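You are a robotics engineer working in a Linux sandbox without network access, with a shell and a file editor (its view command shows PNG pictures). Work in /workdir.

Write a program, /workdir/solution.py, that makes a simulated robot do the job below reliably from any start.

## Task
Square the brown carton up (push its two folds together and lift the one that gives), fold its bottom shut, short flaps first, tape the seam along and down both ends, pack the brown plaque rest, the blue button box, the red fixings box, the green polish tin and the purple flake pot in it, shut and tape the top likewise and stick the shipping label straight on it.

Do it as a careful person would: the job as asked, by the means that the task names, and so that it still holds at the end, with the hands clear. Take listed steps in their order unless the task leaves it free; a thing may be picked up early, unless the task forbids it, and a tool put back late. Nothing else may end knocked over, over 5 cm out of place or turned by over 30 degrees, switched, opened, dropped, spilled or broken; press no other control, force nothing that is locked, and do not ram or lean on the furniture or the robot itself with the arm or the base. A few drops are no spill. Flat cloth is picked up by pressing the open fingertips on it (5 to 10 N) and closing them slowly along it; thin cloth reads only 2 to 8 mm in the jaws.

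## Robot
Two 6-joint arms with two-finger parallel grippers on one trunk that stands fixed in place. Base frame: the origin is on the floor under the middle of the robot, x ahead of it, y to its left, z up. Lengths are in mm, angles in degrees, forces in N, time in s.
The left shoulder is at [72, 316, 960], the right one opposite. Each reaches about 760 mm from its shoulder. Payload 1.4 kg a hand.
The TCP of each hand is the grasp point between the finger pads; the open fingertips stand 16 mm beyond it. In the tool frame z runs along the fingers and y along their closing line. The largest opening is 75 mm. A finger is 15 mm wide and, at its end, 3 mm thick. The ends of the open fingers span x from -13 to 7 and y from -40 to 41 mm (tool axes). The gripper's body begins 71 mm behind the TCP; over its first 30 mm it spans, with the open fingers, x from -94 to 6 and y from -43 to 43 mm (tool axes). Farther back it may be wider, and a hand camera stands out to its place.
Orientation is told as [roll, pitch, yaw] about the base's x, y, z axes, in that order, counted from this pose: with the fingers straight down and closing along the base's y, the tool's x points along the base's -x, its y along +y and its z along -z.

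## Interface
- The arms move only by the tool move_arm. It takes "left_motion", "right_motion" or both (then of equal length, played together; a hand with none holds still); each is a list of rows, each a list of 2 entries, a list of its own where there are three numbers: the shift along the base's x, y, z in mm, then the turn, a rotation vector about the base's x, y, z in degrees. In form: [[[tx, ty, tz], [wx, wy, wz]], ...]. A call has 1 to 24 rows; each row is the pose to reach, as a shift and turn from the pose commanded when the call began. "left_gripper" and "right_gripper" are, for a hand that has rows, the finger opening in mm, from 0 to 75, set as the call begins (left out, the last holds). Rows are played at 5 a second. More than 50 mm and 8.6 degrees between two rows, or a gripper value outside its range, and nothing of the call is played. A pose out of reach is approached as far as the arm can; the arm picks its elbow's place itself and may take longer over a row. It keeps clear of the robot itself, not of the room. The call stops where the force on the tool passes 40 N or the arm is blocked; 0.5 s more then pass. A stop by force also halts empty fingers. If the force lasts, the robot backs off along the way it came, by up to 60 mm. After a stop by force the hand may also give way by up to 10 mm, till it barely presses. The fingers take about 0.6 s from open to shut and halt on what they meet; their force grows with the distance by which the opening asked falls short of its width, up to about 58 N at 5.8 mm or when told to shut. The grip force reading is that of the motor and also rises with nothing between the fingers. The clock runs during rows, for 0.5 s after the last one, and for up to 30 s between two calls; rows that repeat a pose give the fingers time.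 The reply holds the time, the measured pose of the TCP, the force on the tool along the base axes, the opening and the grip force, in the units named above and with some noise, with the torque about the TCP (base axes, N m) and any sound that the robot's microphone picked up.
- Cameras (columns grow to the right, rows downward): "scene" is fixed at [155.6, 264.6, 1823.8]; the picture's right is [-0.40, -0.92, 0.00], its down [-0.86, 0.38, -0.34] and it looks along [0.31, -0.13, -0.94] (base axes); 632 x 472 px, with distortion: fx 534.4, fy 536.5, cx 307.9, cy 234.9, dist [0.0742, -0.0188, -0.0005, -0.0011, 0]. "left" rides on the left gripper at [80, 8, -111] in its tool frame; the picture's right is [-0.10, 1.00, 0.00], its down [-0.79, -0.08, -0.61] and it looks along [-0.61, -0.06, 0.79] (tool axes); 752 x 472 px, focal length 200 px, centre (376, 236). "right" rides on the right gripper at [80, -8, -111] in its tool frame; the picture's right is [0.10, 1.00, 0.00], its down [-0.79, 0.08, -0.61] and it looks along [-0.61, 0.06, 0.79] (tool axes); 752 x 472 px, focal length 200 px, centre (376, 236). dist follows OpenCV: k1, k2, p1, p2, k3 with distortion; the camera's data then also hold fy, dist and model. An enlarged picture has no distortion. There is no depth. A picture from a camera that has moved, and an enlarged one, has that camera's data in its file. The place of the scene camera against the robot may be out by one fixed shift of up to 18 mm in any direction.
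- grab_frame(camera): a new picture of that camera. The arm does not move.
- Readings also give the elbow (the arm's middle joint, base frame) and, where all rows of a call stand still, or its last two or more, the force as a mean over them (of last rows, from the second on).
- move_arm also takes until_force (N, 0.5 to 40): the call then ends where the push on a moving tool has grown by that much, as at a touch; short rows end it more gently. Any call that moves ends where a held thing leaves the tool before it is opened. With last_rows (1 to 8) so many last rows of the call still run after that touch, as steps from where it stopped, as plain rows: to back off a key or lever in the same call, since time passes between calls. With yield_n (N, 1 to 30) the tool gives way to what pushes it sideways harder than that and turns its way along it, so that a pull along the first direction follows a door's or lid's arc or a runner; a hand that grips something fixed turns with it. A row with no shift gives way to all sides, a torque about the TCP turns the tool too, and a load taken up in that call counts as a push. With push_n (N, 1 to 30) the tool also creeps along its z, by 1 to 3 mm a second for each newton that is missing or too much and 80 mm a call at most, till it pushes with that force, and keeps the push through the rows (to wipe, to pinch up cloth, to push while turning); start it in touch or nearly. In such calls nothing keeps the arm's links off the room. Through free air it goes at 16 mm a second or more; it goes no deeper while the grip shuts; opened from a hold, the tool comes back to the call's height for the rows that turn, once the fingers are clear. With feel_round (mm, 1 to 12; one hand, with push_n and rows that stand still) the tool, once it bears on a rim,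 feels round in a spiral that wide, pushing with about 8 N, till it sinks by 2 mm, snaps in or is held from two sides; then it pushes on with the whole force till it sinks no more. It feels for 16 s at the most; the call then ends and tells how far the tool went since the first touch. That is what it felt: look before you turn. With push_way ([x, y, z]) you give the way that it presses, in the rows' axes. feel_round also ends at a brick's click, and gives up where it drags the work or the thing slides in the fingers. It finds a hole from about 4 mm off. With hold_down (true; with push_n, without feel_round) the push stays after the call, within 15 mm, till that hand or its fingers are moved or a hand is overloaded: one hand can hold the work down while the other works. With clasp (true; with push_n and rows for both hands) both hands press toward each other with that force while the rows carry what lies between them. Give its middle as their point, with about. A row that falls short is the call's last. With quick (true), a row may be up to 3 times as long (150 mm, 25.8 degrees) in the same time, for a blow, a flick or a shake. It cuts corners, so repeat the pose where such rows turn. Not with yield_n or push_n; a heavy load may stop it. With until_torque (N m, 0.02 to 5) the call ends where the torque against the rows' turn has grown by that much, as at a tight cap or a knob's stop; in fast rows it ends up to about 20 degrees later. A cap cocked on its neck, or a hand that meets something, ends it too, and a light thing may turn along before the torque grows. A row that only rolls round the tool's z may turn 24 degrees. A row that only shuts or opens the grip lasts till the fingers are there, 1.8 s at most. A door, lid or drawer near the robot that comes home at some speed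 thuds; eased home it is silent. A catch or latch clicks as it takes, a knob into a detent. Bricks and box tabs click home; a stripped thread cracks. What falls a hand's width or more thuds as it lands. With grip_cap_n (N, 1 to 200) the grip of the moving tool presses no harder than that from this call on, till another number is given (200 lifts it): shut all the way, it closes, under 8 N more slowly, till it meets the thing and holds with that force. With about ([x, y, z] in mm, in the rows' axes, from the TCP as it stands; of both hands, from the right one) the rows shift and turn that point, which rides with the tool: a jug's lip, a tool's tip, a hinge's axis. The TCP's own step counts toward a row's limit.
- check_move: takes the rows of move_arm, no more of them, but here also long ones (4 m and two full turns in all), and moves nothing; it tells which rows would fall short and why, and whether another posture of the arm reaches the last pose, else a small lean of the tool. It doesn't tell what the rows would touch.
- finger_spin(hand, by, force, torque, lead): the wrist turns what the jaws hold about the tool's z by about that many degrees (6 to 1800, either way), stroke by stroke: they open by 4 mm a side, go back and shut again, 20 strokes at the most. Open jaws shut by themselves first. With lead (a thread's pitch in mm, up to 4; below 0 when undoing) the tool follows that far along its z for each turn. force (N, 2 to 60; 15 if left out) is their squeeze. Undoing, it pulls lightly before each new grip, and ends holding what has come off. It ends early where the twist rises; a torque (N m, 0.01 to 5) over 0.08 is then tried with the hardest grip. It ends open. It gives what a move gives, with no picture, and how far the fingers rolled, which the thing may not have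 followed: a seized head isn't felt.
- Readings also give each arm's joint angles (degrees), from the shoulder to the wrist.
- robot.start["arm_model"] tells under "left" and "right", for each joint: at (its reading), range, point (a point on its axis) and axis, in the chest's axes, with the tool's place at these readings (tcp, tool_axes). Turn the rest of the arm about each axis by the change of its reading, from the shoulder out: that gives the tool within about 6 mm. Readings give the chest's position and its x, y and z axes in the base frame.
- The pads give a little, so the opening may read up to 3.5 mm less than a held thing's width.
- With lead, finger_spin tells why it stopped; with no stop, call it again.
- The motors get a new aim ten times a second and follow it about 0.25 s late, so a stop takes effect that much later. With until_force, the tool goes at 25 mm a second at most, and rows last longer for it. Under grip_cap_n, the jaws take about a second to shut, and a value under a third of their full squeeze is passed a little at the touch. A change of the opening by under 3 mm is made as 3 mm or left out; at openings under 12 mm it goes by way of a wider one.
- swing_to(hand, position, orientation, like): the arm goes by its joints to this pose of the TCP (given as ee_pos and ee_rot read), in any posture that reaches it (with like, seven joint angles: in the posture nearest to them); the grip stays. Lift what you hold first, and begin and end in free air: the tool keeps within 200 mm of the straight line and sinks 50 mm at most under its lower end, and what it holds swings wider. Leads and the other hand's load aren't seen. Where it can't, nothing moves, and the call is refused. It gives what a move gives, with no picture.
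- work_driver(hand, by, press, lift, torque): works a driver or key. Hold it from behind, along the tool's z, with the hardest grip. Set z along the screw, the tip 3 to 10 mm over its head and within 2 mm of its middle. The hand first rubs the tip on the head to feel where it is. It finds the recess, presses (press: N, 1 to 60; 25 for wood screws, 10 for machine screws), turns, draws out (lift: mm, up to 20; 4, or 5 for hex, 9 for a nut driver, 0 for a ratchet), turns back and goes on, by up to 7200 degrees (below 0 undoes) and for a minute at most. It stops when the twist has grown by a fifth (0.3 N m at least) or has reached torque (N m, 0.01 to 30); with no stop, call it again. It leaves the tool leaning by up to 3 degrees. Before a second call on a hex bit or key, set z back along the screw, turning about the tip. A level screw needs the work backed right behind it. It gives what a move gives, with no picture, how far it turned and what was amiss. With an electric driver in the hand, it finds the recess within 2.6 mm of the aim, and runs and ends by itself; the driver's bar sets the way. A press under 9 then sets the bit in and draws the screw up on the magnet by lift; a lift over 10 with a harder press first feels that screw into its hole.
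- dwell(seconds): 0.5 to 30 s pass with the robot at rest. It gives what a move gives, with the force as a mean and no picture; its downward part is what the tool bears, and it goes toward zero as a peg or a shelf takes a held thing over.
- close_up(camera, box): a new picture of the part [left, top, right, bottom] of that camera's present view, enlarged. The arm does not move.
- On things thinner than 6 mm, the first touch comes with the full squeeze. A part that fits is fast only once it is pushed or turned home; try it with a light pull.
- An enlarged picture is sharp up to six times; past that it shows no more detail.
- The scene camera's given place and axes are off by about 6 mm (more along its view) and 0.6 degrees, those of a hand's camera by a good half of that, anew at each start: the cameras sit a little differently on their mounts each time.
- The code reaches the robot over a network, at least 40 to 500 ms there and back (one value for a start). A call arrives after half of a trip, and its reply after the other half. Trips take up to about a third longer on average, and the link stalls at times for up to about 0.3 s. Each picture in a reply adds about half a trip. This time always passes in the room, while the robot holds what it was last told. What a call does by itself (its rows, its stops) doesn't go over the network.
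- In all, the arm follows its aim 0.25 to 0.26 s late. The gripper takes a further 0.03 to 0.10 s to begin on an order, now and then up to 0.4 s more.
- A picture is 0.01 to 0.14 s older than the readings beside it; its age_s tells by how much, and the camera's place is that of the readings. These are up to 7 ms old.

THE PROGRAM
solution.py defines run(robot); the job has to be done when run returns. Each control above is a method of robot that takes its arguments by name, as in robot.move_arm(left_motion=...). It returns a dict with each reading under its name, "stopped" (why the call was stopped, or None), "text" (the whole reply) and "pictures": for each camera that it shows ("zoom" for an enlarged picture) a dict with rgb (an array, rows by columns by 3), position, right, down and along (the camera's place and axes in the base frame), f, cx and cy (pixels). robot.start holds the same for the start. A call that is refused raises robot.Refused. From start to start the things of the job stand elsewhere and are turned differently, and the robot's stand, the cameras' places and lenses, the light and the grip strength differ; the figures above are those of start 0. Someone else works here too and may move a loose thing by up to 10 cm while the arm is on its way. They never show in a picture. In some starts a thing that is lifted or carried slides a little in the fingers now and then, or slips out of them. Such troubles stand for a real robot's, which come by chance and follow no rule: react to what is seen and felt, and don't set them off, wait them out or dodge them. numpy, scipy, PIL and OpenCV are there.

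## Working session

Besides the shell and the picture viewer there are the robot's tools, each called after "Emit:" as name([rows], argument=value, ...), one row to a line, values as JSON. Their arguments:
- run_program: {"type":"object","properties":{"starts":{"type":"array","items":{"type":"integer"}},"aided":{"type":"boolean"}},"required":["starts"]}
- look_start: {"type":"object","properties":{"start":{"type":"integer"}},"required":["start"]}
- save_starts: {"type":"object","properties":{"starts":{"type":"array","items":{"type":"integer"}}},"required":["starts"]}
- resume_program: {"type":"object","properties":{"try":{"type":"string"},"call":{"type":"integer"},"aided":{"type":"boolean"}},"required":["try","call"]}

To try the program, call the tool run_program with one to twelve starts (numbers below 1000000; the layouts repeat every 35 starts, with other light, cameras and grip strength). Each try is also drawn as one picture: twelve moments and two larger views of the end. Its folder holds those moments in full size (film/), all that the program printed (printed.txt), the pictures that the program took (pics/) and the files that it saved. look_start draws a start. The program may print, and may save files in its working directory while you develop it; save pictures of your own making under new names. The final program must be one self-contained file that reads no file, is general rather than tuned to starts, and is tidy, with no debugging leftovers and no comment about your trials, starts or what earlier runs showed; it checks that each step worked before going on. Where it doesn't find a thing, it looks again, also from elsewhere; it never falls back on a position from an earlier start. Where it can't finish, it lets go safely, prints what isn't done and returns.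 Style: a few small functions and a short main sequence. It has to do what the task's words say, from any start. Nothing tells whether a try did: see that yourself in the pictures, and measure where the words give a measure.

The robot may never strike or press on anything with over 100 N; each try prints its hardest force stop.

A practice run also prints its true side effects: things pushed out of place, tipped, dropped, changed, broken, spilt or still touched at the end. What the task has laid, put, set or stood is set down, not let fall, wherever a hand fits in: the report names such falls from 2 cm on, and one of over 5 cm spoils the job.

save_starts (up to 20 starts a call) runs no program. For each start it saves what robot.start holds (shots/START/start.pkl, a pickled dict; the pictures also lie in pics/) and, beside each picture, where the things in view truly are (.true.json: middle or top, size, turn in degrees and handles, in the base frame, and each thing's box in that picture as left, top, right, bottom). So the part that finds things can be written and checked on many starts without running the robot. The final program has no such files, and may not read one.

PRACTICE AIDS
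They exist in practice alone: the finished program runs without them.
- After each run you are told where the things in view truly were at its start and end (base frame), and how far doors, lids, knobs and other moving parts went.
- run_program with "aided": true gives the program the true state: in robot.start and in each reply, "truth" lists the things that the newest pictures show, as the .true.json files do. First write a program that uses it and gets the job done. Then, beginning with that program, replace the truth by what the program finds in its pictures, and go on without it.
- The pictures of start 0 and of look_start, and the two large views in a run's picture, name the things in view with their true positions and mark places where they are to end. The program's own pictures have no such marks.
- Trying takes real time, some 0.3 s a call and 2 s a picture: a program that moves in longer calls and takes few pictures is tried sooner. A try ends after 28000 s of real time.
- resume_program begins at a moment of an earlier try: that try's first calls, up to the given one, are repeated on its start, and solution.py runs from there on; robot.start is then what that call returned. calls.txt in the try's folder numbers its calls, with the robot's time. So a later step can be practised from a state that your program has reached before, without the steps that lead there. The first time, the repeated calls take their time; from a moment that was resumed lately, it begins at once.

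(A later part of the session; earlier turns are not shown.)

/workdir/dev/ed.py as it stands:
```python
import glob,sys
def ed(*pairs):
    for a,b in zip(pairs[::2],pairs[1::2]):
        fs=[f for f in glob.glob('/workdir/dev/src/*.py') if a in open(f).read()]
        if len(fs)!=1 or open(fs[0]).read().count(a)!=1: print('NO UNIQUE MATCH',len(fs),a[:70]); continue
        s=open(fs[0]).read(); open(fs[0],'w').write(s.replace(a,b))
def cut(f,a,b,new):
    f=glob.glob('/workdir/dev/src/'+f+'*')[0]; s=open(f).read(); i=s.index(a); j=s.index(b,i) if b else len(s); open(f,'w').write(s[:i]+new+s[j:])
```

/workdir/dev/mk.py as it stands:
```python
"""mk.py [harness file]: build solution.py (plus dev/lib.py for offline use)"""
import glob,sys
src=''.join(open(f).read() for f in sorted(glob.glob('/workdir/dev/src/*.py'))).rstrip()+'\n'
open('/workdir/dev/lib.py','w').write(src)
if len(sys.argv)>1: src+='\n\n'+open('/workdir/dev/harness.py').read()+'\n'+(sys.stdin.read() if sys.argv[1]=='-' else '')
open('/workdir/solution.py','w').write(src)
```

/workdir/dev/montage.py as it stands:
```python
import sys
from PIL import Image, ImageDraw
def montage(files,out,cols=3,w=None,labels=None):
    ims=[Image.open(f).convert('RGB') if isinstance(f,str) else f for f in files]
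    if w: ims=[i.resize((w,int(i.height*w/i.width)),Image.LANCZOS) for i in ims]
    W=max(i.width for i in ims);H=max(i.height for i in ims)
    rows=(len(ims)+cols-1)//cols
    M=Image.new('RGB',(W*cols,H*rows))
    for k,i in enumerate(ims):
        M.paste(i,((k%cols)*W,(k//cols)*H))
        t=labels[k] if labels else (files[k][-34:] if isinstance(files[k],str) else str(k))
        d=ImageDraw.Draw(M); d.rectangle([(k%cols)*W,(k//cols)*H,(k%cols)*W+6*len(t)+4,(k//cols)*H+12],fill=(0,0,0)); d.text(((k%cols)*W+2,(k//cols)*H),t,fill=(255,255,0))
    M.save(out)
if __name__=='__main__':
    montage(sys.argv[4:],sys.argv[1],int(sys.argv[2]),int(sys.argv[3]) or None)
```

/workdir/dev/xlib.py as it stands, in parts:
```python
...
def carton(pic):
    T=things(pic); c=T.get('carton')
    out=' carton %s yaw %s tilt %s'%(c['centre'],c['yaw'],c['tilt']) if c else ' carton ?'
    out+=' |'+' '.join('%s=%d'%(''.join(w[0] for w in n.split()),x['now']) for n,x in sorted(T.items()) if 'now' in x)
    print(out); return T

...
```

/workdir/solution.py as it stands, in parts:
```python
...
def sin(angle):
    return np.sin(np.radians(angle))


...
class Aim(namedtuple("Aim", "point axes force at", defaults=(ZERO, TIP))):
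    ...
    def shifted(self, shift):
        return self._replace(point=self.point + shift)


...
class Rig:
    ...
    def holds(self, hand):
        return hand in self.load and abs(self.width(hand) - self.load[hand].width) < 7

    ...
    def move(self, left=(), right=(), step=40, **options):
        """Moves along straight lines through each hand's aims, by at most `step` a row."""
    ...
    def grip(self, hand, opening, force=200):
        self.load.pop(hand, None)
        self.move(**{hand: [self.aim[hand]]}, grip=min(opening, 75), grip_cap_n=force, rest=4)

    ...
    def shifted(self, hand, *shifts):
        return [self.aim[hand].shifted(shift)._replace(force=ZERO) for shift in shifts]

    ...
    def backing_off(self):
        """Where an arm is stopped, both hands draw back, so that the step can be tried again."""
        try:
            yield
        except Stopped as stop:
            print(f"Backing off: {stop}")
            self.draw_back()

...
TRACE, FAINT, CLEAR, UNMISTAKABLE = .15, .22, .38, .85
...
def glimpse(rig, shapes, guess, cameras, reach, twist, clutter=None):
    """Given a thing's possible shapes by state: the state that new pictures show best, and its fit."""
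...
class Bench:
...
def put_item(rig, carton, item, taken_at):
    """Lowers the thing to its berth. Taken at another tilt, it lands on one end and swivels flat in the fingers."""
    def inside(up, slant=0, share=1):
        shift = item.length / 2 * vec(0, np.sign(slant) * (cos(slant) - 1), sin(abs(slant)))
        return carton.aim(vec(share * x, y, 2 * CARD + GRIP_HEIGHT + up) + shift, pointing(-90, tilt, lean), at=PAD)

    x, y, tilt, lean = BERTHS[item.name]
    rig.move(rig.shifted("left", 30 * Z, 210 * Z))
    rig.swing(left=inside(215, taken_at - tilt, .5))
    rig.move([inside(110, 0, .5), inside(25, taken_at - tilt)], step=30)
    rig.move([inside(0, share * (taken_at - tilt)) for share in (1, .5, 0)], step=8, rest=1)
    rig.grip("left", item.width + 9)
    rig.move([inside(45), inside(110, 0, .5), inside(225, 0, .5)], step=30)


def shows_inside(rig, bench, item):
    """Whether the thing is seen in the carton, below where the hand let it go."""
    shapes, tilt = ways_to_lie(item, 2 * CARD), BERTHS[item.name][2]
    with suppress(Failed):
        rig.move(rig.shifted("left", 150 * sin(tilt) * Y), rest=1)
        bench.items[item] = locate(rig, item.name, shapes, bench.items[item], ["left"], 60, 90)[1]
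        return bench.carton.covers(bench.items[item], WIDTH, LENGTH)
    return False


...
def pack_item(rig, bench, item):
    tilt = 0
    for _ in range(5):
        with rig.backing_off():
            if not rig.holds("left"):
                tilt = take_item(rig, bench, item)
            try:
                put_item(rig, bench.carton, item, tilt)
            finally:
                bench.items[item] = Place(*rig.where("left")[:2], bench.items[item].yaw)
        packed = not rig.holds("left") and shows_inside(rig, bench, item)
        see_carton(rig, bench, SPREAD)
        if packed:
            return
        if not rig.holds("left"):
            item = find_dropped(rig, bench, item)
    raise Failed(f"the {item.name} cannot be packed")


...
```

```bash
cd /workdir/dev; python - <<'E'
from ed import *
ed('''    """Lowers the thing to its berth. Taken at another tilt, it lands on one end and swivels flat in the fingers."""
''','''    """Lowers the thing to its berth, and tells whether the fingers held it all the way there."""
''')
ed('''    rig.move([inside(0, share * (taken_at - tilt)) for share in (1, .5, 0)], step=8, rest=1)
    rig.grip("left", item.width + 9)
    rig.move([inside(45), inside(110, 0, .5), inside(225, 0, .5)], step=30)
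''','''    # Taken at another tilt, the thing lands on one end and swivels flat in the fingers.
    rig.move([inside(0, share * (taken_at - tilt)) for share in (1, .5, 0)], step=8, rest=1)
    held = rig.holds("left")
    rig.grip("left", item.width + 9)
    rig.move([inside(45), inside(110, 0, .5), inside(225, 0, .5)], step=30)
    return held
''')
ed('''def shows_inside(rig, bench, item):
    """Whether the thing is seen in the carton, below where the hand let it go."""
''','''def shows_inside(rig, bench, item, set_down):
    """Whether the thing is seen in the carton. Where the hand has set it down, a faint sight of it will do."""
''')
ed('''        rig.move(rig.shifted("left", 150 * sin(tilt) * Y), rest=1)
''','''        rig.move(rig.shifted("left", 150 * sin(tilt) * Y), rest=1)
        if set_down and glimpse(rig, shapes, bench.items[item], ["left"], 60, 90)[1].score > TRACE:
            return True
''')
ed('''    tilt = 0
    for _ in range(5):
        with rig.backing_off():
''','''    tilt = 0
    for _ in range(5):
        set_down = False
        with rig.backing_off():
''')
ed('''                put_item(rig, bench.carton, item, tilt)
''','''                set_down = put_item(rig, bench.carton, item, tilt)
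''')
ed('''and shows_inside(rig, bench, item)
''','''and shows_inside(rig, bench, item, set_down)
''')
E
python mk.py; diff ../solution.py solution_107.py; awk 'length>120' ../solution.py; python -c "
import sys; sys.path.insert(0,'/workdir'); import solution"; python - <<'E'
import glob
from PIL import Image
from montage import montage
R=sorted(glob.glob('/workdir/runs/107_start*'))
montage([Image.open(sorted(glob.glob(r+'/pics/*.png'))[-1]).convert('RGB') for r in R],'/workdir/view/m1.png',4,400,[r[-3:] for r in R])
def seq(s): return [l.split()[-1] for l in open(f'/workdir/runs/107_start{s}/calls.txt') if l.strip()]
C={'move_arm':'m','close_up':'c','grab_frame':'g','swing_to':'s','dwell':'d','check_move':'k'}
for s in (208,234,235): print(s,''.join(C.get(x,'?') for x in seq(s)))
E
rm -rf /workdir/__pycache__
```

```text
1457c1457
<     """Lowers the thing to its berth, and tells whether the fingers held it all the way there."""
---
>     """Lowers the thing to its berth. Taken at another tilt, it lands on one end and swivels flat in the fingers."""
1466d1465
<     # Taken at another tilt, the thing lands on one end and swivels flat in the fingers.
1468d1466
<     held = rig.holds("left")
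1471d1468
<     return held
1474,1475c1471,1472
< def shows_inside(rig, bench, item, set_down):
<     """Whether the thing is seen in the carton. Where the hand has set it down, a faint sight of it will do."""
---
> def shows_inside(rig, bench, item):
>     """Whether the thing is seen in the carton, below where the hand let it go."""
1479,1480d1475
<         if set_down and glimpse(rig, shapes, bench.items[item], ["left"], 60, 90)[1].score > TRACE:
<             return True
1499d1493
<         set_down = False
1504c1498
<                 set_down = put_item(rig, bench.carton, item, tilt)
---
>                 put_item(rig, bench.carton, item, tilt)
1507c1501
<         packed = not rig.holds("left") and shows_inside(rig, bench, item, set_down)
---
>         packed = not rig.holds("left") and shows_inside(rig, bench, item)
208 mssggmggmggmggmggmggmmggmggmggmggmgggcccmcccmmmmmcccmmmmmmmcccmmmmmdmmcccmmmmmmmmmcccmmdmmcccmmmmcccmmmmcccmmmmmdmmccmcmcmmgmgmgmmmmmmmmmmmmmmmmmmccccmmmmcccmmmmcccmmmmmmmmmcccmmmmmmmmmcccmmmmcccmmmmcccmcmcmmmmmmmmmcmcccmcmcmmmmmmmmmcmcccmcmcmmmmmcmcmcmmmmmmmmmcmcccmcmcmmmmmmmmmcmcccmcmmmmcmcmcmmmmmmmmmcmcccmmdmmcccmmmmcccmmmmcccmmmmmdmmccmcmcmmgmgmgmmmmmmmmmmmmmmmmmmccccmmcmmmmmmcccmmmmmmmmmmmmccc
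234 mssggmggmggmggmggmggmmggmggmggmggmgggcccmcccmmmmmcccmmmmmmmcccmmmmmdmmcccmmmmmmmmmcccmmdmmcccmmmmcccmmmmcccmmmmdmmccmcmcmmgmgmgmmmmmmmmmmmmmmmmmmccccmmmmcccmmmmcccmmmmmmmmmcccmmmmmmmmmcccmmmmcccmmmmcccmcmcmmmmmmcmsscccmcmcmcmmmmmmcmsscccmcmcmcmmmmmmmmmcmcccmcmcmmmmmmmmmcmcccmcmcmmmmmmmcmcmcmsscccmcmcmmmmcmcmmmmcmcmmmmcmcmmmmmmmmmmcmcccmcmcmmmmmmmmmcmcccmcmcmmmmmmmmmcmcccmmmmcccmmdmmcccmmmmcccmmmmcccmmmmmdmmccmcmcmcmmgmmmmsscmcmcmmmmmmmmmcccmmmmcccmmmmdmmccmcmcmmgmgmgmmmmmmmmmmmmmmmmmmccccmmcmmmmmmcccmmmmmmmmmmmmmccc
235 mssggmggmggmggmggmggmmggmggmggmggmgggcccmcccmmmmmcccmmmmmmmcccmmmmmdmmcccmmmmmmmmmcccmmdmmcccmmmmcccmmmmcccmmmmmdmmccmcmcmmgmmmmsscmcmcmmmmmmmmmcccmmmmcccmmmmdmmccmcmcmmgmgmgmmmmmmmmmmmmmmmmmmccccmmmmcccmmmmcccmmmmmmmmmcccmmmmmmmmmcccmmmmcccmmmmcccmcmcmmmmmmmmmcmcccmcmcmmmmmmmmmcmcccmcmcmmmmmcmcmcmmmmmmmmmcmcccmcmcmmmmmmmmmcmcccmcmcmmmmmmmmmcmcccmmdmmcccmmmmcccmmmmcccmmmmmdmmccmcmcmmgmgmgmmmmmmmmmmmmmmmmmmccccmmcmmmmmmcccmmmmmmmmmmmmccc
```

View /workdir/view/m1.png

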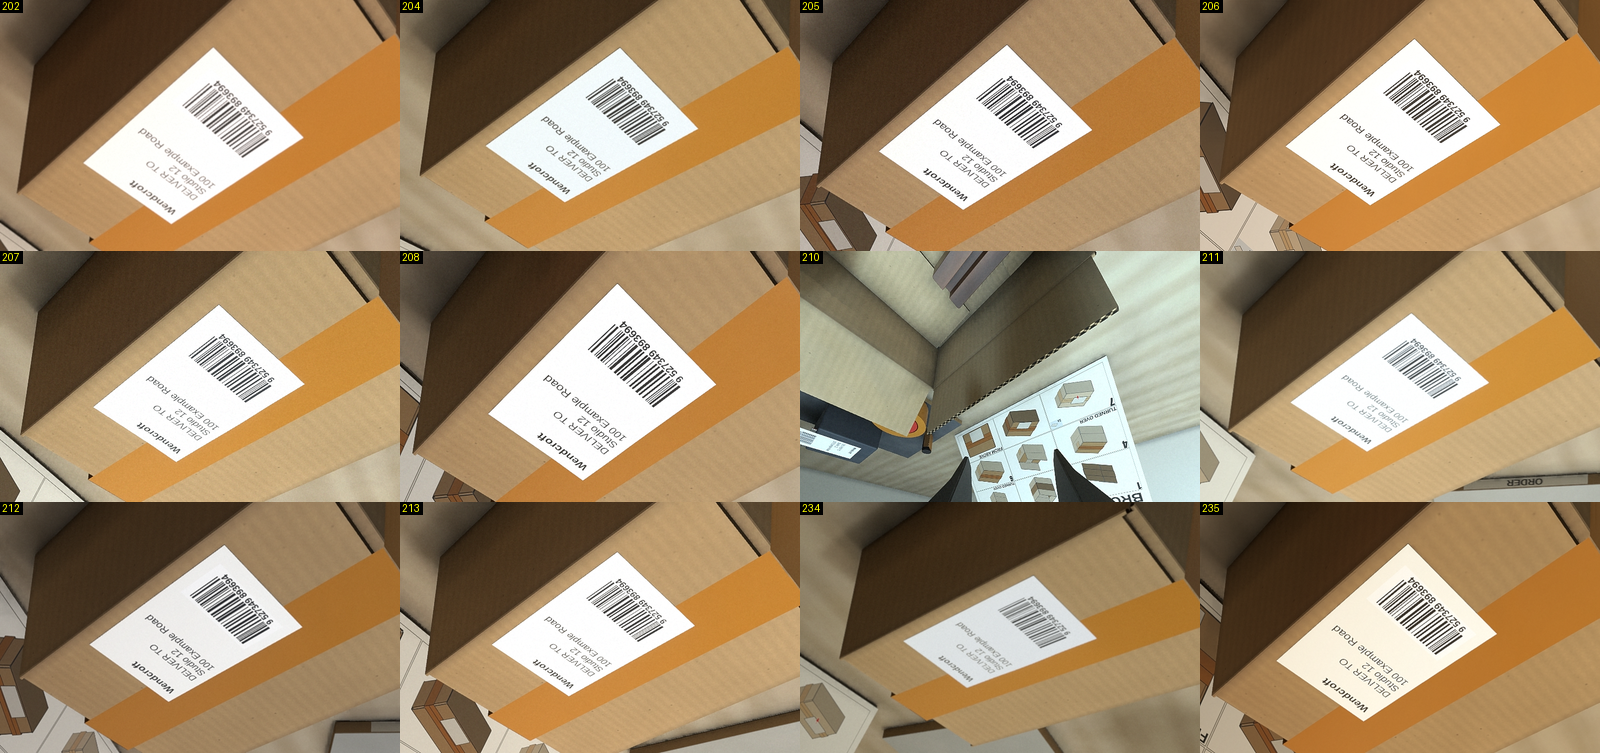

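Emit:
run_program(starts=[210,214,215,216,217,218,219,220,221,222,223])

```text
start 210: the program ran to its end; ended at 892 s after 383 calls; force stops 0; side effects: none; picture: runs/109_start210/film.png
truly, at the start (base frame, mm): brown plaque rest middle [454.0, 527.0, 767.0], turned 67.0 degrees; brown carton inside top [442.0, 133.0, 828.0], turned -90.0 degrees; blue button box middle [656.0, 390.0, 769.0], turned 67.0 degrees; red fixings box middle [612.0, 502.0, 770.0], turned 67.0 degrees; green polish tin middle [507.0, 460.0, 766.0], turned 67.0 degrees; purple flake pot middle [567.0, 407.0, 774.0], turned 67.0 degrees; shipping label middle [465.0, -407.0, 830.0], turned -88.0 degrees; brown carton back bottom flap middle [394.0, -38.0, 752.0], turned to 0.0 degrees (shut 90.0, open 0.0); brown carton right bottom flap middle [398.0, -73.0, 745.0], turned to -0.0 degrees (shut 90.0, open 0.0); brown carton front bottom flap middle [393.0, 132.0, 742.0], turned to 0.0 degrees (shut 90.0, open 0.0); brown carton left bottom flap middle [396.0, 168.0, 749.0], turned to 0.0 degrees (shut 90.0, open 0.0); brown carton back wall middle [488.0, -37.0, 752.0], turned to 178.0 degrees (shut 90.0, open 0.0); brown carton right wall middle [488.0, -72.0, 745.0], turned to 2.0 degrees (shut 90.0, open 0.0); brown carton left wall middle [486.0, 168.0, 749.0], turned to 2.0 degrees (shut 90.0, open 0.0); brown carton back top flap middle [582.0, -36.0, 752.0], turned to 0.0 degrees (shut 90.0, open 0.0); brown carton right top flap middle [578.0, -71.0, 745.0], turned to -0.0 degrees (shut 90.0, open 0.0)
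truly, at the end (base frame, mm): brown carton middle [460.0, -137.0, 792.0], turned -167.0 degrees; brown carton inside top [440.0, -52.0, 748.0], turned -167.0 degrees; blue button box middle [498.0, -12.0, 761.0], turned -166.0 degrees; shipping label middle [448.0, -93.0, 845.0], turned -77.0 degrees; brown carton right top flap middle [363.0, -70.0, 839.0], turned to 90.0 degrees (shut 90.0, open 0.0); brown carton front top flap middle [450.0, -95.0, 843.0], turned to 90.2 degrees (shut 90.0, open 0.0); brown carton right wall middle [321.0, -79.0, 792.0], turned to 89.9 degrees (shut 90.0, open 0.0); brown carton back top flap middle [430.0, -10.0, 843.0], turned to 90.2 degrees (shut 90.0, open 0.0); red tape gun middle [499.0, -248.0, 784.0], turned -1.0 degrees; brown carton left top flap middle [517.0, -34.0, 839.0], turned to 90.0 degrees (shut 90.0, open 0.0); label feeder middle [491.0, -406.0, 792.0], turned -88.0 degrees; brown carton front bottom flap middle [450.0, -95.0, 742.0], turned to 90.0 degrees (shut 90.0, open 0.0); packing board middle [507.0, -334.0, 747.0], turned -88.0 degrees; brown carton back wall middle [420.0, 33.0, 792.0], turned to 90.1 degrees (shut 90.0, open 0.0)
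truly, parts that move: brown carton back bottom flap turns from 90 (shut) to 0 (open) degrees: 0 at the start, 0 to 90.4 on the way, 90 at the end; brown carton right bottom flap turns from 90 (shut) to 0 (open) degrees: -0 at the start, -0 to 144.7 on the way, 89.7 at the end; brown carton front bottom flap turns from 90 (shut) to 0 (open) degrees: 0 at the start, 0 to 90.3 on the way, 90 at the end; brown carton left bottom flap turns from 90 (shut) to 0 (open) degrees: 0 at the start, 0 to 144.6 on the way, 89.7 at the end; brown carton back wall turns from 90 (shut) to 0 (open) degrees: 178 at the start, 45 to 178 on the way, 90.1 at the end; brown carton right wall turns from 90 (shut) to 0 (open) degrees: 2 at the start, 2 to 135 on the way, 89.9 at the end; brown carton left wall turns from 90 (shut) to 0 (open) degrees: 2 at the start, 2 to 135 on the way, 89.9 at the end; brown carton back top flap turns from 90 (shut) to 0 (open) degrees: 0 at the start, -0.4 to 90.3 on the way, 90.2 at the end
The carton is packed, taped and labelled.

start 214: the program ran to its end; ended at 966 s after 433 calls; force stops 0; side effects: none; picture: runs/109_start214/film.png
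truly, at the start (base frame, mm): brown carton middle [445.0, 123.0, 742.0], turned -94.0 degrees; brown plaque rest middle [736.0, 408.0, 767.0], turned -91.0 degrees; brown carton inside top [400.0, 126.0, 828.0], turned -94.0 degrees; blue button box middle [496.0, 458.0, 769.0], turned -91.0 degrees; red fixings box middle [580.0, 371.0, 770.0], turned -91.0 degrees; green polish tin middle [661.0, 450.0, 766.0], turned -91.0 degrees; purple flake pot middle [585.0, 476.0, 774.0], turned -91.0 degrees; shipping label middle [455.0, -414.0, 830.0], turned -88.0 degrees; brown carton back bottom flap middle [340.0, -41.0, 752.0], turned to 0.0 degrees (shut 90.0, open 0.0); brown carton front bottom flap middle [351.0, 129.0, 742.0], turned to 0.0 degrees (shut 90.0, open 0.0); brown carton back wall middle [434.0, -47.0, 752.0], turned to 178.0 degrees (shut 90.0, open 0.0); brown carton left bottom flap middle [357.0, 164.0, 749.0], turned to 0.0 degrees (shut 90.0, open 0.0); brown carton left wall middle [447.0, 158.0, 749.0], turned to 2.0 degrees (shut 90.0, open 0.0); brown carton back top flap middle [528.0, -53.0, 752.0], turned to 0.0 degrees (shut 90.0, open 0.0); brown carton front top flap middle [539.0, 117.0, 742.0], turned to 0.0 degrees (shut 90.0, open 0.0); brown carton left top flap middle [537.0, 152.0, 749.0], turned to 0.0 degrees (shut 90.0, open 0.0)
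truly, at the end (base frame, mm): brown carton middle [470.0, -130.0, 792.0], turned -169.0 degrees; brown plaque rest middle [492.0, -79.0, 759.0], turned 11.0 degrees; brown carton inside top [454.0, -45.0, 748.0], turned -169.0 degrees; shipping label middle [456.0, -80.0, 845.0], turned -78.0 degrees; brown carton right top flap middle [376.0, -60.0, 839.0], turned to 90.0 degrees (shut 90.0, open 0.0); brown carton front top flap middle [462.0, -88.0, 843.0], turned to 90.2 degrees (shut 90.0, open 0.0); brown carton right wall middle [334.0, -68.0, 792.0], turned to 89.8 degrees (shut 90.0, open 0.0); red tape gun middle [491.0, -253.0, 784.0], turned 0.0 degrees; brown carton back top flap middle [445.0, -2.0, 843.0], turned to 90.2 degrees (shut 90.0, open 0.0); label feeder middle [481.0, -413.0, 792.0], turned -88.0 degrees; brown carton left top flap middle [531.0, -30.0, 839.0], turned to 90.0 degrees (shut 90.0, open 0.0); packing board middle [498.0, -340.0, 747.0], turned -88.0 degrees; brown carton back wall middle [437.0, 40.0, 792.0], turned to 90.2 degrees (shut 90.0, open 0.0); brown carton front bottom flap middle [462.0, -88.0, 742.0], turned to 90.0 degrees (shut 90.0, open 0.0)
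truly, parts that move: brown carton back bottom flap turns from 90 (shut) to 0 (open) degrees: 0 at the start, 0 to 90.3 on the way, 90 at the end; brown carton front bottom flap turns from 90 (shut) to 0 (open) degrees: 0 at the start, 0 to 90.3 on the way, 90 at the end; brown carton back wall turns from 90 (shut) to 0 (open) degrees: 178 at the start, 45 to 178 on the way, 90.2 at the end; brown carton left bottom flap turns from 90 (shut) to 0 (open) degrees: 0 at the start, 0 to 144.8 on the way, 89.7 at the end; brown carton left wall turns from 90 (shut) to 0 (open) degrees: 2 at the start, 2 to 120.8 on the way, 89.8 at the end; brown carton back top flap turns from 90 (shut) to 0 (open) degrees: 0 at the start, -0.4 to 90.3 on the way, 90.2 at the end; brown carton front top flap turns from 90 (shut) to 0 (open) degrees: 0 at the start, -8.6 to 90.3 on the way, 90.2 at the end; brown carton left top flap turns from 90 (shut) to 0 (open) degrees: 0 at the start, -75.9 to 137.2 on the way, 90 at the end
Backing off: stopped in row 5 (left hand): the held thing left the tool; the commanded pose is now the measured one
Backing off: stopped in row 4 (left hand): the held thing left the tool; the commanded pose is now the measured one
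The carton is packed, taped and labelled.

start 215: the program ran to its end; ended at 978 s after 446 calls; force stops 0; side effects: none; picture: runs/109_start215/film.png
truly, at the start (base frame, mm): brown carton middle [356.0, 77.0, 742.0], turned -113.0 degrees; brown plaque rest middle [603.0, 349.0, 767.0], turned -101.0 degrees; brown carton inside top [315.0, 95.0, 828.0], turned -113.0 degrees; blue button box middle [376.0, 439.0, 769.0], turned -101.0 degrees; red fixings box middle [443.0, 339.0, 770.0], turned -101.0 degrees; green polish tin middle [537.0, 402.0, 766.0], turned -101.0 degrees; purple flake pot middle [466.0, 442.0, 774.0], turned -101.0 degrees; shipping label middle [301.0, -495.0, 830.0], turned -92.0 degrees; brown carton back wall middle [291.0, -79.0, 752.0], turned to 178.0 degrees (shut 90.0, open 0.0); brown carton back bottom flap middle [204.0, -43.0, 752.0], turned to 0.0 degrees (shut 90.0, open 0.0); brown carton back top flap middle [377.0, -115.0, 752.0], turned to 0.0 degrees (shut 90.0, open 0.0); brown carton front bottom flap middle [269.0, 114.0, 742.0], turned to 0.0 degrees (shut 90.0, open 0.0); brown carton left wall middle [370.0, 110.0, 749.0], turned to 2.0 degrees (shut 90.0, open 0.0); brown carton left bottom flap middle [287.0, 145.0, 749.0], turned to 0.0 degrees (shut 90.0, open 0.0); brown carton front top flap middle [443.0, 41.0, 742.0], turned to 0.0 degrees (shut 90.0, open 0.0); brown carton left top flap middle [453.0, 75.0, 749.0], turned to 0.0 degrees (shut 90.0, open 0.0)
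truly, at the end (base frame, mm): brown carton middle [467.0, -135.0, 792.0], turned -170.0 degrees; brown plaque rest middle [489.0, -80.0, 759.0], turned -170.0 degrees; brown carton inside top [452.0, -50.0, 748.0], turned -170.0 degrees; shipping label middle [455.0, -88.0, 845.0], turned -80.0 degrees; red tape gun middle [358.0, -345.0, 784.0], turned -5.0 degrees; brown carton right top flap middle [374.0, -63.0, 839.0], turned to 90.0 degrees (shut 90.0, open 0.0); brown carton front top flap middle [459.0, -92.0, 843.0], turned to 90.2 degrees (shut 90.0, open 0.0); label feeder middle [327.0, -495.0, 792.0], turned -92.0 degrees; brown carton right wall middle [332.0, -71.0, 792.0], turned to 89.8 degrees (shut 90.0, open 0.0); packing board middle [348.0, -424.0, 747.0], turned -92.0 degrees; brown carton back top flap middle [444.0, -7.0, 843.0], turned to 90.2 degrees (shut 90.0, open 0.0); order board middle [477.0, 383.0, 747.0], turned -101.0 degrees; brown carton back wall middle [436.0, 36.0, 792.0], turned to 90.2 degrees (shut 90.0, open 0.0); brown carton left top flap middle [529.0, -36.0, 839.0], turned to 90.0 degrees (shut 90.0, open 0.0); brown carton front bottom flap middle [459.0, -92.0, 742.0], turned to 90.0 degrees (shut 90.0, open 0.0)
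truly, parts that move: brown carton back wall turns from 90 (shut) to 0 (open) degrees: 178 at the start, 45 to 178 on the way, 90.2 at the end; brown carton back bottom flap turns from 90 (shut) to 0 (open) degrees: 0 at the start, 0 to 90.3 on the way, 90 at the end; brown carton back top flap turns from 90 (shut) to 0 (open) degrees: 0 at the start, -0.3 to 90.3 on the way, 90.2 at the end; brown carton front bottom flap turns from 90 (shut) to 0 (open) degrees: 0 at the start, 0 to 90.3 on the way, 90 at the end; brown carton left wall turns from 90 (shut) to 0 (open) degrees: 2 at the start, 2 to 119.5 on the way, 89.8 at the end; brown carton left bottom flap turns from 90 (shut) to 0 (open) degrees: 0 at the start, 0 to 142.3 on the way, 89.7 at the end; brown carton front top flap turns from 90 (shut) to 0 (open) degrees: 0 at the start, -5.7 to 90.3 on the way, 90.2 at the end; brown carton left top flap turns from 90 (shut) to 0 (open) degrees: 0 at the start, -72.8 to 137.2 on the way, 90 at the end
Backing off: stopped in row 6 (left hand): the held thing left the tool; the commanded pose is now the measured one
Backing off: stopped in row 6 (left hand): the held thing left the tool; the commanded pose is now the measured one
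Backing off: stopped in row 6 (left hand): the held thing left the tool; the commanded pose is now the measured one
The carton is packed, taped and labelled.

start 216: the program ran to its end; ended at 882 s after 394 calls; force stops 0; side effects: none; picture: runs/109_start216/film.png
truly, at the start (base frame, mm): brown carton middle [512.0, 27.0, 742.0], turned -89.0 degrees; brown plaque rest middle [486.0, 492.0, 767.0], turned 43.0 degrees; brown carton inside top [467.0, 27.0, 828.0], turned -89.0 degrees; blue button box middle [619.0, 287.0, 769.0], turned 43.0 degrees; red fixings box middle [622.0, 407.0, 770.0], turned 43.0 degrees; green polish tin middle [509.0, 410.0, 766.0], turned 43.0 degrees; purple flake pot middle [544.0, 337.0, 774.0], turned 43.0 degrees; shipping label middle [494.0, -530.0, 830.0], turned -92.0 degrees; label feeder middle [520.0, -531.0, 792.0], turned -92.0 degrees; red tape gun middle [544.0, -374.0, 784.0], turned -2.0 degrees; packing board middle [542.0, -460.0, 747.0], turned -92.0 degrees; brown carton right bottom flap middle [426.0, -179.0, 745.0], turned to -0.0 degrees (shut 90.0, open 0.0); brown carton back bottom flap middle [421.0, -144.0, 752.0], turned to 0.0 degrees (shut 90.0, open 0.0); brown carton back wall middle [515.0, -143.0, 752.0], turned to 178.0 degrees (shut 90.0, open 0.0)
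truly, at the end (base frame, mm): brown carton middle [455.0, -123.0, 792.0], turned -166.0 degrees; brown carton inside top [434.0, -39.0, 748.0], turned -166.0 degrees; blue button box middle [486.0, 2.0, 761.0], turned -169.0 degrees; shipping label middle [446.0, -80.0, 846.0], turned -76.0 degrees; brown carton right top flap middle [358.0, -58.0, 839.0], turned to 90.0 degrees (shut 90.0, open 0.0); brown carton front top flap middle [445.0, -81.0, 843.0], turned to 90.2 degrees (shut 90.0, open 0.0); brown carton right wall middle [316.0, -69.0, 792.0], turned to 89.8 degrees (shut 90.0, open 0.0); brown carton back top flap middle [423.0, 3.0, 843.0], turned to 90.2 degrees (shut 90.0, open 0.0); brown carton back wall middle [413.0, 45.0, 792.0], turned to 90.2 degrees (shut 90.0, open 0.0); red tape gun middle [539.0, -374.0, 784.0], turned -5.0 degrees; brown carton left top flap middle [510.0, -20.0, 839.0], turned to 90.0 degrees (shut 90.0, open 0.0)
truly, parts that move: brown carton right bottom flap turns from 90 (shut) to 0 (open) degrees: -0 at the start, -0 to 146.5 on the way, 89.7 at the end; brown carton back bottom flap turns from 90 (shut) to 0 (open) degrees: 0 at the start, 0 to 90.3 on the way, 90 at the end; brown carton back wall turns from 90 (shut) to 0 (open) degrees: 178 at the start, 45 to 178 on the way, 90.2 at the end; brown carton back top flap turns from 90 (shut) to 0 (open) degrees: 0 at the start, -0.2 to 90.3 on the way, 90.2 at the end; brown carton right wall turns from 90 (shut) to 0 (open) degrees: 2 at the start, 2 to 135 on the way, 89.8 at the end; brown carton left bottom flap turns from 90 (shut) to 0 (open) degrees: 0 at the start, 0 to 145.5 on the way, 89.7 at the end; brown carton left wall turns from 90 (shut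) to 0 (open) degrees: 2 at the start, 2 to 116.7 on the way, 89.8 at the end; brown carton front bottom flap turns from 90 (shut) to 0 (open) degrees: 0 at the start, 0 to 90.3 on the way, 90 at the end
The carton is packed, taped and labelled.

start 217: the program ran to its end; ended at 865 s after 383 calls; force stops 0; side effects: none; picture: runs/109_start217/film.png
truly, at the start (base frame, mm): brown carton middle [417.0, 97.0, 742.0], turned -86.0 degrees; brown plaque rest middle [416.0, 362.0, 767.0], turned 134.0 degrees; brown carton inside top [372.0, 94.0, 828.0], turned -86.0 degrees; blue button box middle [620.0, 497.0, 769.0], turned 134.0 degrees; red fixings box middle [499.0, 499.0, 770.0], turned 134.0 degrees; green polish tin middle [498.0, 386.0, 766.0], turned 134.0 degrees; purple flake pot middle [571.0, 422.0, 774.0], turned 134.0 degrees; shipping label middle [414.0, -420.0, 830.0], turned -84.0 degrees; brown carton back bottom flap middle [336.0, -80.0, 752.0], turned to 0.0 degrees (shut 90.0, open 0.0); brown carton front bottom flap middle [323.0, 90.0, 742.0], turned to 0.0 degrees (shut 90.0, open 0.0); brown carton left bottom flap middle [324.0, 125.0, 749.0], turned to 0.0 degrees (shut 90.0, open 0.0); brown carton back wall middle [430.0, -72.0, 752.0], turned to 178.0 degrees (shut 90.0, open 0.0); brown carton left wall middle [414.0, 132.0, 749.0], turned to 2.0 degrees (shut 90.0, open 0.0); brown carton back top flap middle [523.0, -65.0, 752.0], turned to 0.0 degrees (shut 90.0, open 0.0); brown carton front top flap middle [510.0, 104.0, 742.0], turned to 0.0 degrees (shut 90.0, open 0.0); brown carton left top flap middle [504.0, 139.0, 749.0], turned to 0.0 degrees (shut 90.0, open 0.0)
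truly, at the end (base frame, mm): brown carton middle [451.0, -135.0, 792.0], turned -169.0 degrees; brown carton inside top [434.0, -50.0, 748.0], turned -169.0 degrees; shipping label middle [439.0, -89.0, 845.0], turned -78.0 degrees; brown carton right top flap middle [357.0, -65.0, 839.0], turned to 90.0 degrees (shut 90.0, open 0.0); brown carton front top flap middle [442.0, -93.0, 843.0], turned to 90.2 degrees (shut 90.0, open 0.0); brown carton right wall middle [314.0, -73.0, 792.0], turned to 89.9 degrees (shut 90.0, open 0.0); red tape gun middle [437.0, -260.0, 784.0], turned 4.0 degrees; brown carton back top flap middle [426.0, -7.0, 843.0], turned to 90.2 degrees (shut 90.0, open 0.0); label feeder middle [440.0, -417.0, 792.0], turned -84.0 degrees; brown carton left top flap middle [511.0, -35.0, 839.0], turned to 90.0 degrees (shut 90.0, open 0.0); packing board middle [451.0, -343.0, 747.0], turned -84.0 degrees; brown carton front bottom flap middle [442.0, -93.0, 742.0], turned to 90.0 degrees (shut 90.0, open 0.0); brown carton back wall middle [417.0, 35.0, 792.0], turned to 90.1 degrees (shut 90.0, open 0.0); order board middle [516.0, 446.0, 747.0], turned 134.0 degrees
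truly, parts that move: brown carton back bottom flap turns from 90 (shut) to 0 (open) degrees: 0 at the start, 0 to 90.3 on the way, 90 at the end; brown carton front bottom flap turns from 90 (shut) to 0 (open) degrees: 0 at the start, 0 to 90.3 on the way, 90 at the end; brown carton left bottom flap turns from 90 (shut) to 0 (open) degrees: 0 at the start, 0 to 144.8 on the way, 89.7 at the end; brown carton back wall turns from 90 (shut) to 0 (open) degrees: 178 at the start, 45 to 178 on the way, 90.1 at the end; brown carton left wall turns from 90 (shut) to 0 (open) degrees: 2 at the start, 2 to 135 on the way, 89.9 at the end; brown carton back top flap turns from 90 (shut) to 0 (open) degrees: 0 at the start, -0.5 to 90.3 on the way, 90.2 at the end; brown carton front top flap turns from 90 (shut) to 0 (open) degrees: 0 at the start, -5.7 to 90.3 on the way, 90.2 at the end; brown carton left top flap turns from 90 (shut) to 0 (open) degrees: 0 at the start, -76.2 to 137.2 on the way, 90 at the end
The carton is packed, taped and labelled.

start 218: the program ran to its end; ended at 951 s after 421 calls; force stops 0; side effects: none; picture: runs/109_start218/film.png
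truly, at the start (base frame, mm): brown carton middle [483.0, 92.0, 742.0], turned -73.0 degrees; brown plaque rest middle [615.0, 543.0, 767.0], turned -4.0 degrees; brown carton inside top [440.0, 79.0, 828.0], turned -73.0 degrees; blue button box middle [551.0, 307.0, 769.0], turned -4.0 degrees; red fixings box middle [642.0, 386.0, 770.0], turned -4.0 degrees; green polish tin middle [569.0, 472.0, 766.0], turned -4.0 degrees; purple flake pot middle [538.0, 397.0, 774.0], turned -4.0 degrees; shipping label middle [518.0, -437.0, 830.0], turned -90.0 degrees; brown carton front bottom flap middle [393.0, 64.0, 742.0], turned to 0.0 degrees (shut 90.0, open 0.0); brown carton back bottom flap middle [443.0, -98.0, 752.0], turned to 0.0 degrees (shut 90.0, open 0.0); brown carton left bottom flap middle [387.0, 99.0, 749.0], turned to 0.0 degrees (shut 90.0, open 0.0); brown carton back wall middle [533.0, -71.0, 752.0], turned to 178.0 degrees (shut 90.0, open 0.0); brown carton left wall middle [473.0, 125.0, 749.0], turned to 2.0 degrees (shut 90.0, open 0.0); brown carton front top flap middle [573.0, 119.0, 742.0], turned to 0.0 degrees (shut 90.0, open 0.0); brown carton left top flap middle [559.0, 152.0, 749.0], turned to 0.0 degrees (shut 90.0, open 0.0); brown carton back top flap middle [622.0, -43.0, 752.0], turned to 0.0 degrees (shut 90.0, open 0.0)
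truly, at the end (base frame, mm): brown carton middle [468.0, -144.0, 792.0], turned -174.0 degrees; brown carton inside top [459.0, -58.0, 748.0], turned -174.0 degrees; blue button box middle [517.0, -24.0, 761.0], turned -176.0 degrees; red fixings box middle [382.0, -105.0, 762.0], turned -176.0 degrees; shipping label middle [465.0, -96.0, 845.0], turned -83.0 degrees; brown carton right top flap middle [381.0, -66.0, 839.0], turned to 90.0 degrees (shut 90.0, open 0.0); brown carton front top flap middle [463.0, -101.0, 843.0], turned to 90.2 degrees (shut 90.0, open 0.0); brown carton right wall middle [338.0, -70.0, 792.0], turned to 89.9 degrees (shut 90.0, open 0.0); brown carton back top flap middle [454.0, -14.0, 843.0], turned to 90.2 degrees (shut 90.0, open 0.0); brown carton left top flap middle [537.0, -50.0, 839.0], turned to 90.0 degrees (shut 90.0, open 0.0); red tape gun middle [561.0, -280.0, 784.0], turned -3.0 degrees; brown carton back wall middle [450.0, 29.0, 792.0], turned to 90.1 degrees (shut 90.0, open 0.0); label feeder middle [544.0, -437.0, 792.0], turned -90.0 degrees; brown carton front bottom flap middle [463.0, -101.0, 742.0], turned to 90.0 degrees (shut 90.0, open 0.0)
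truly, parts that move: brown carton front bottom flap turns from 90 (shut) to 0 (open) degrees: 0 at the start, 0 to 90.3 on the way, 90 at the end; brown carton back bottom flap turns from 90 (shut) to 0 (open) degrees: 0 at the start, 0 to 90.3 on the way, 90 at the end; brown carton left bottom flap turns from 90 (shut) to 0 (open) degrees: 0 at the start, 0 to 144.8 on the way, 89.7 at the end; brown carton back wall turns from 90 (shut) to 0 (open) degrees: 178 at the start, 45 to 178 on the way, 90.1 at the end; brown carton left wall turns from 90 (shut) to 0 (open) degrees: 2 at the start, 2 to 117.2 on the way, 89.9 at the end; brown carton front top flap turns from 90 (shut) to 0 (open) degrees: 0 at the start, -5.5 to 90.3 on the way, 90.2 at the end; brown carton left top flap turns from 90 (shut) to 0 (open) degrees: 0 at the start, -77.9 to 137.3 on the way, 90 at the end; brown carton back top flap turns from 90 (shut) to 0 (open) degrees: 0 at the start, -0.6 to 90.3 on the way, 90.2 at the end
Backing off: stopped in row 6 (left hand): the held thing left the tool; the commanded pose is now the measured one
The carton is packed, taped and labelled.

start 219: the program ran to its end; ended at 911 s after 396 calls; force stops 0; side effects: none; picture: runs/109_start219/film.png
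truly, at the start (base frame, mm): brown carton middle [493.0, 103.0, 742.0], turned -89.0 degrees; brown plaque rest middle [536.0, 378.0, 767.0], turned 85.0 degrees; brown carton inside top [448.0, 102.0, 828.0], turned -89.0 degrees; blue button box middle [771.0, 311.0, 769.0], turned 85.0 degrees; red fixings box middle [694.0, 403.0, 770.0], turned 85.0 degrees; green polish tin middle [607.0, 331.0, 766.0], turned 85.0 degrees; purple flake pot middle [681.0, 299.0, 774.0], turned 85.0 degrees; shipping label middle [457.0, -497.0, 830.0], turned -86.0 degrees; brown carton back bottom flap middle [401.0, -68.0, 752.0], turned to 0.0 degrees (shut 90.0, open 0.0); brown carton front bottom flap middle [399.0, 102.0, 742.0], turned to 0.0 degrees (shut 90.0, open 0.0); brown carton left bottom flap middle [403.0, 137.0, 749.0], turned to 0.0 degrees (shut 90.0, open 0.0); brown carton back wall middle [495.0, -67.0, 752.0], turned to 178.0 degrees (shut 90.0, open 0.0); brown carton left wall middle [493.0, 138.0, 749.0], turned to 2.0 degrees (shut 90.0, open 0.0); brown carton back top flap middle [589.0, -66.0, 752.0], turned to 0.0 degrees (shut 90.0, open 0.0); brown carton front top flap middle [587.0, 104.0, 742.0], turned to 0.0 degrees (shut 90.0, open 0.0); brown carton left top flap middle [583.0, 139.0, 749.0], turned to 0.0 degrees (shut 90.0, open 0.0)
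truly, at the end (base frame, mm): brown carton middle [463.0, -136.0, 792.0], turned -168.0 degrees; brown plaque rest middle [482.0, -80.0, 759.0], turned -169.0 degrees; brown carton inside top [446.0, -51.0, 748.0], turned -168.0 degrees; blue button box middle [497.0, -13.0, 761.0], turned 10.0 degrees; red fixings box middle [378.0, -104.0, 762.0], turned -169.0 degrees; green polish tin middle [365.0, -43.0, 758.0], turned -88.0 degrees; purple flake pot middle [427.0, -31.0, 762.0], turned -84.0 degrees; shipping label middle [452.0, -90.0, 845.0], turned -78.0 degrees; brown carton right top flap middle [368.0, -66.0, 839.0], turned to 90.0 degrees (shut 90.0, open 0.0); brown carton front top flap middle [454.0, -93.0, 843.0], turned to 90.2 degrees (shut 90.0, open 0.0); brown carton right wall middle [326.0, -75.0, 792.0], turned to 89.7 degrees (shut 90.0, open 0.0); red tape gun middle [488.0, -341.0, 784.0], turned 2.0 degrees; brown carton back top flap middle [436.0, -8.0, 843.0], turned to 90.2 degrees (shut 90.0, open 0.0); brown carton back wall middle [428.0, 35.0, 792.0], turned to 90.3 degrees (shut 90.0, open 0.0); label feeder middle [483.0, -495.0, 792.0], turned -86.0 degrees; brown carton left top flap middle [523.0, -35.0, 839.0], turned to 90.0 degrees (shut 90.0, open 0.0)
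truly, parts that move: brown carton back bottom flap turns from 90 (shut) to 0 (open) degrees: 0 at the start, 0 to 90.3 on the way, 90 at the end; brown carton front bottom flap turns from 90 (shut) to 0 (open) degrees: 0 at the start, 0 to 90.3 on the way, 90 at the end; brown carton left bottom flap turns from 90 (shut) to 0 (open) degrees: 0 at the start, 0 to 145.5 on the way, 89.7 at the end; brown carton back wall turns from 90 (shut) to 0 (open) degrees: 178 at the start, 45 to 178 on the way, 90.3 at the end; brown carton left wall turns from 90 (shut) to 0 (open) degrees: 2 at the start, 2 to 121.8 on the way, 89.7 at the end; brown carton back top flap turns from 90 (shut) to 0 (open) degrees: 0 at the start, -0.1 to 90.3 on the way, 90.2 at the end; brown carton front top flap turns from 90 (shut) to 0 (open) degrees: 0 at the start, -7.2 to 90.3 on the way, 90.2 at the end; brown carton left top flap turns from 90 (shut) to 0 (open) degrees: 0 at the start, -76.8 to 137.2 on the way, 90 at the end
The carton is packed, taped and labelled.

start 220: the program ran to its end; ended at 1005 s after 449 calls; force stops 1, the hardest at 44 N; side effects: none; picture: runs/109_start220/film.png
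truly, at the start (base frame, mm): brown carton middle [463.0, 128.0, 742.0], turned -98.0 degrees; brown plaque rest middle [594.0, 569.0, 767.0], turned 37.0 degrees; brown carton inside top [418.0, 134.0, 828.0], turned -98.0 degrees; blue button box middle [701.0, 349.0, 769.0], turned 37.0 degrees; red fixings box middle [719.0, 468.0, 770.0], turned 37.0 degrees; green polish tin middle [607.0, 484.0, 766.0], turned 37.0 degrees; purple flake pot middle [633.0, 408.0, 774.0], turned 37.0 degrees; shipping label middle [446.0, -387.0, 830.0], turned -95.0 degrees; brown carton back bottom flap middle [345.0, -27.0, 752.0], turned to 0.0 degrees (shut 90.0, open 0.0); brown carton right bottom flap middle [344.0, -62.0, 745.0], turned to -0.0 degrees (shut 90.0, open 0.0); brown carton back wall middle [438.0, -40.0, 752.0], turned to 178.0 degrees (shut 90.0, open 0.0); brown carton front bottom flap middle [370.0, 141.0, 742.0], turned to 0.0 degrees (shut 90.0, open 0.0); brown carton left bottom flap middle [379.0, 176.0, 749.0], turned to 0.0 degrees (shut 90.0, open 0.0); brown carton left wall middle [468.0, 163.0, 749.0], turned to 2.0 degrees (shut 90.0, open 0.0); brown carton back top flap middle [531.0, -54.0, 752.0], turned to 0.0 degrees (shut 90.0, open 0.0); brown carton front top flap middle [555.0, 114.0, 742.0], turned to 0.0 degrees (shut 90.0, open 0.0)
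truly, at the end (base frame, mm): brown carton middle [466.0, -134.0, 792.0], turned -174.0 degrees; brown carton inside top [456.0, -48.0, 748.0], turned -174.0 degrees; blue button box middle [506.0, -15.0, 761.0], turned -175.0 degrees; red fixings box middle [381.0, -99.0, 762.0], turned -174.0 degrees; purple flake pot middle [430.0, -23.0, 765.0], turned -105.0 degrees; shipping label middle [463.0, -89.0, 845.0], turned -83.0 degrees; brown carton right top flap middle [378.0, -57.0, 839.0], turned to 90.0 degrees (shut 90.0, open 0.0); brown carton front top flap middle [461.0, -91.0, 843.0], turned to 90.2 degrees (shut 90.0, open 0.0); brown carton right wall middle [335.0, -61.0, 792.0], turned to 89.7 degrees (shut 90.0, open 0.0); brown carton back top flap middle [451.0, -5.0, 843.0], turned to 90.2 degrees (shut 90.0, open 0.0); red tape gun middle [504.0, -238.0, 784.0], turned -6.0 degrees; brown carton left top flap middle [534.0, -39.0, 839.0], turned to 90.0 degrees (shut 90.0, open 0.0); label feeder middle [471.0, -389.0, 792.0], turned -95.0 degrees; packing board middle [497.0, -320.0, 747.0], turned -95.0 degrees; brown carton front bottom flap middle [461.0, -91.0, 742.0], turned to 90.0 degrees (shut 90.0, open 0.0); brown carton back wall middle [446.0, 38.0, 792.0], turned to 90.3 degrees (shut 90.0, open 0.0)
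truly, parts that move: brown carton back bottom flap turns from 90 (shut) to 0 (open) degrees: 0 at the start, -1.5 to 90.3 on the way, 90 at the end; brown carton right bottom flap turns from 90 (shut) to 0 (open) degrees: -0 at the start, -0 to 142.5 on the way, 89.7 at the end; brown carton back wall turns from 90 (shut) to 0 (open) degrees: 178 at the start, 45 to 178 on the way, 90.3 at the end; brown carton front bottom flap turns from 90 (shut) to 0 (open) degrees: 0 at the start, -1.4 to 90.3 on the way, 90 at the end; brown carton left bottom flap turns from 90 (shut) to 0 (open) degrees: 0 at the start, 0 to 146.9 on the way, 89.7 at the end; brown carton left wall turns from 90 (shut) to 0 (open) degrees: 2 at the start, 2 to 118.8 on the way, 89.7 at the end; brown carton back top flap turns from 90 (shut) to 0 (open) degrees: 0 at the start, 0 to 90.3 on the way, 90.2 at the end; brown carton front top flap turns from 90 (shut) to 0 (open) degrees: 0 at the start, -5.5 to 90.3 on the way, 90.2 at the end
Backing off: stopped in row 6 (left hand): the held thing left the tool; the commanded pose is now the measured one
Backing off: stopped in row 14 (right hand): the force on the tool passed its limit at 44 N (the readings are from after the stop); the commanded pose is now the measured one
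The carton is packed, taped and labelled.

start 221: the program ran to its end; ended at 968 s after 444 calls; force stops 0; side effects: none; picture: runs/109_start221/film.png
truly, at the start (base frame, mm): brown plaque rest middle [567.0, 569.0, 767.0], turned 13.0 degrees; brown carton inside top [483.0, 66.0, 828.0], turned -93.0 degrees; blue button box middle [576.0, 325.0, 769.0], turned 13.0 degrees; red fixings box middle [640.0, 426.0, 770.0], turned 13.0 degrees; green polish tin middle [544.0, 487.0, 766.0], turned 13.0 degrees; purple flake pot middle [537.0, 406.0, 774.0], turned 13.0 degrees; shipping label middle [566.0, -459.0, 830.0], turned -87.0 degrees; brown carton back bottom flap middle [425.0, -101.0, 752.0], turned to 0.0 degrees (shut 90.0, open 0.0); brown carton front bottom flap middle [434.0, 68.0, 742.0], turned to 0.0 degrees (shut 90.0, open 0.0); brown carton left bottom flap middle [439.0, 103.0, 749.0], turned to 0.0 degrees (shut 90.0, open 0.0); order board middle [586.0, 440.0, 747.0], turned 13.0 degrees; brown carton back wall middle [518.0, -106.0, 752.0], turned to 178.0 degrees (shut 90.0, open 0.0); brown carton left wall middle [529.0, 98.0, 749.0], turned to 2.0 degrees (shut 90.0, open 0.0); brown carton back top flap middle [612.0, -111.0, 752.0], turned to 0.0 degrees (shut 90.0, open 0.0); brown carton front top flap middle [621.0, 58.0, 742.0], turned to 0.0 degrees (shut 90.0, open 0.0); brown carton left top flap middle [619.0, 94.0, 749.0], turned to 0.0 degrees (shut 90.0, open 0.0)
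truly, at the end (base frame, mm): brown carton middle [488.0, -131.0, 792.0], turned -167.0 degrees; brown carton inside top [469.0, -46.0, 748.0], turned -167.0 degrees; blue button box middle [526.0, -6.0, 761.0], turned -169.0 degrees; red fixings box middle [402.0, -103.0, 762.0], turned -169.0 degrees; shipping label middle [478.0, -83.0, 845.0], turned -77.0 degrees; brown carton right top flap middle [392.0, -64.0, 839.0], turned to 90.0 degrees (shut 90.0, open 0.0); brown carton front top flap middle [479.0, -89.0, 843.0], turned to 90.3 degrees (shut 90.0, open 0.0); brown carton right wall middle [350.0, -73.0, 792.0], turned to 89.8 degrees (shut 90.0, open 0.0); brown carton back top flap middle [459.0, -4.0, 843.0], turned to 90.2 degrees (shut 90.0, open 0.0); brown carton back wall middle [449.0, 38.0, 792.0], turned to 90.2 degrees (shut 90.0, open 0.0); brown carton left top flap middle [546.0, -29.0, 839.0], turned to 90.0 degrees (shut 90.0, open 0.0)
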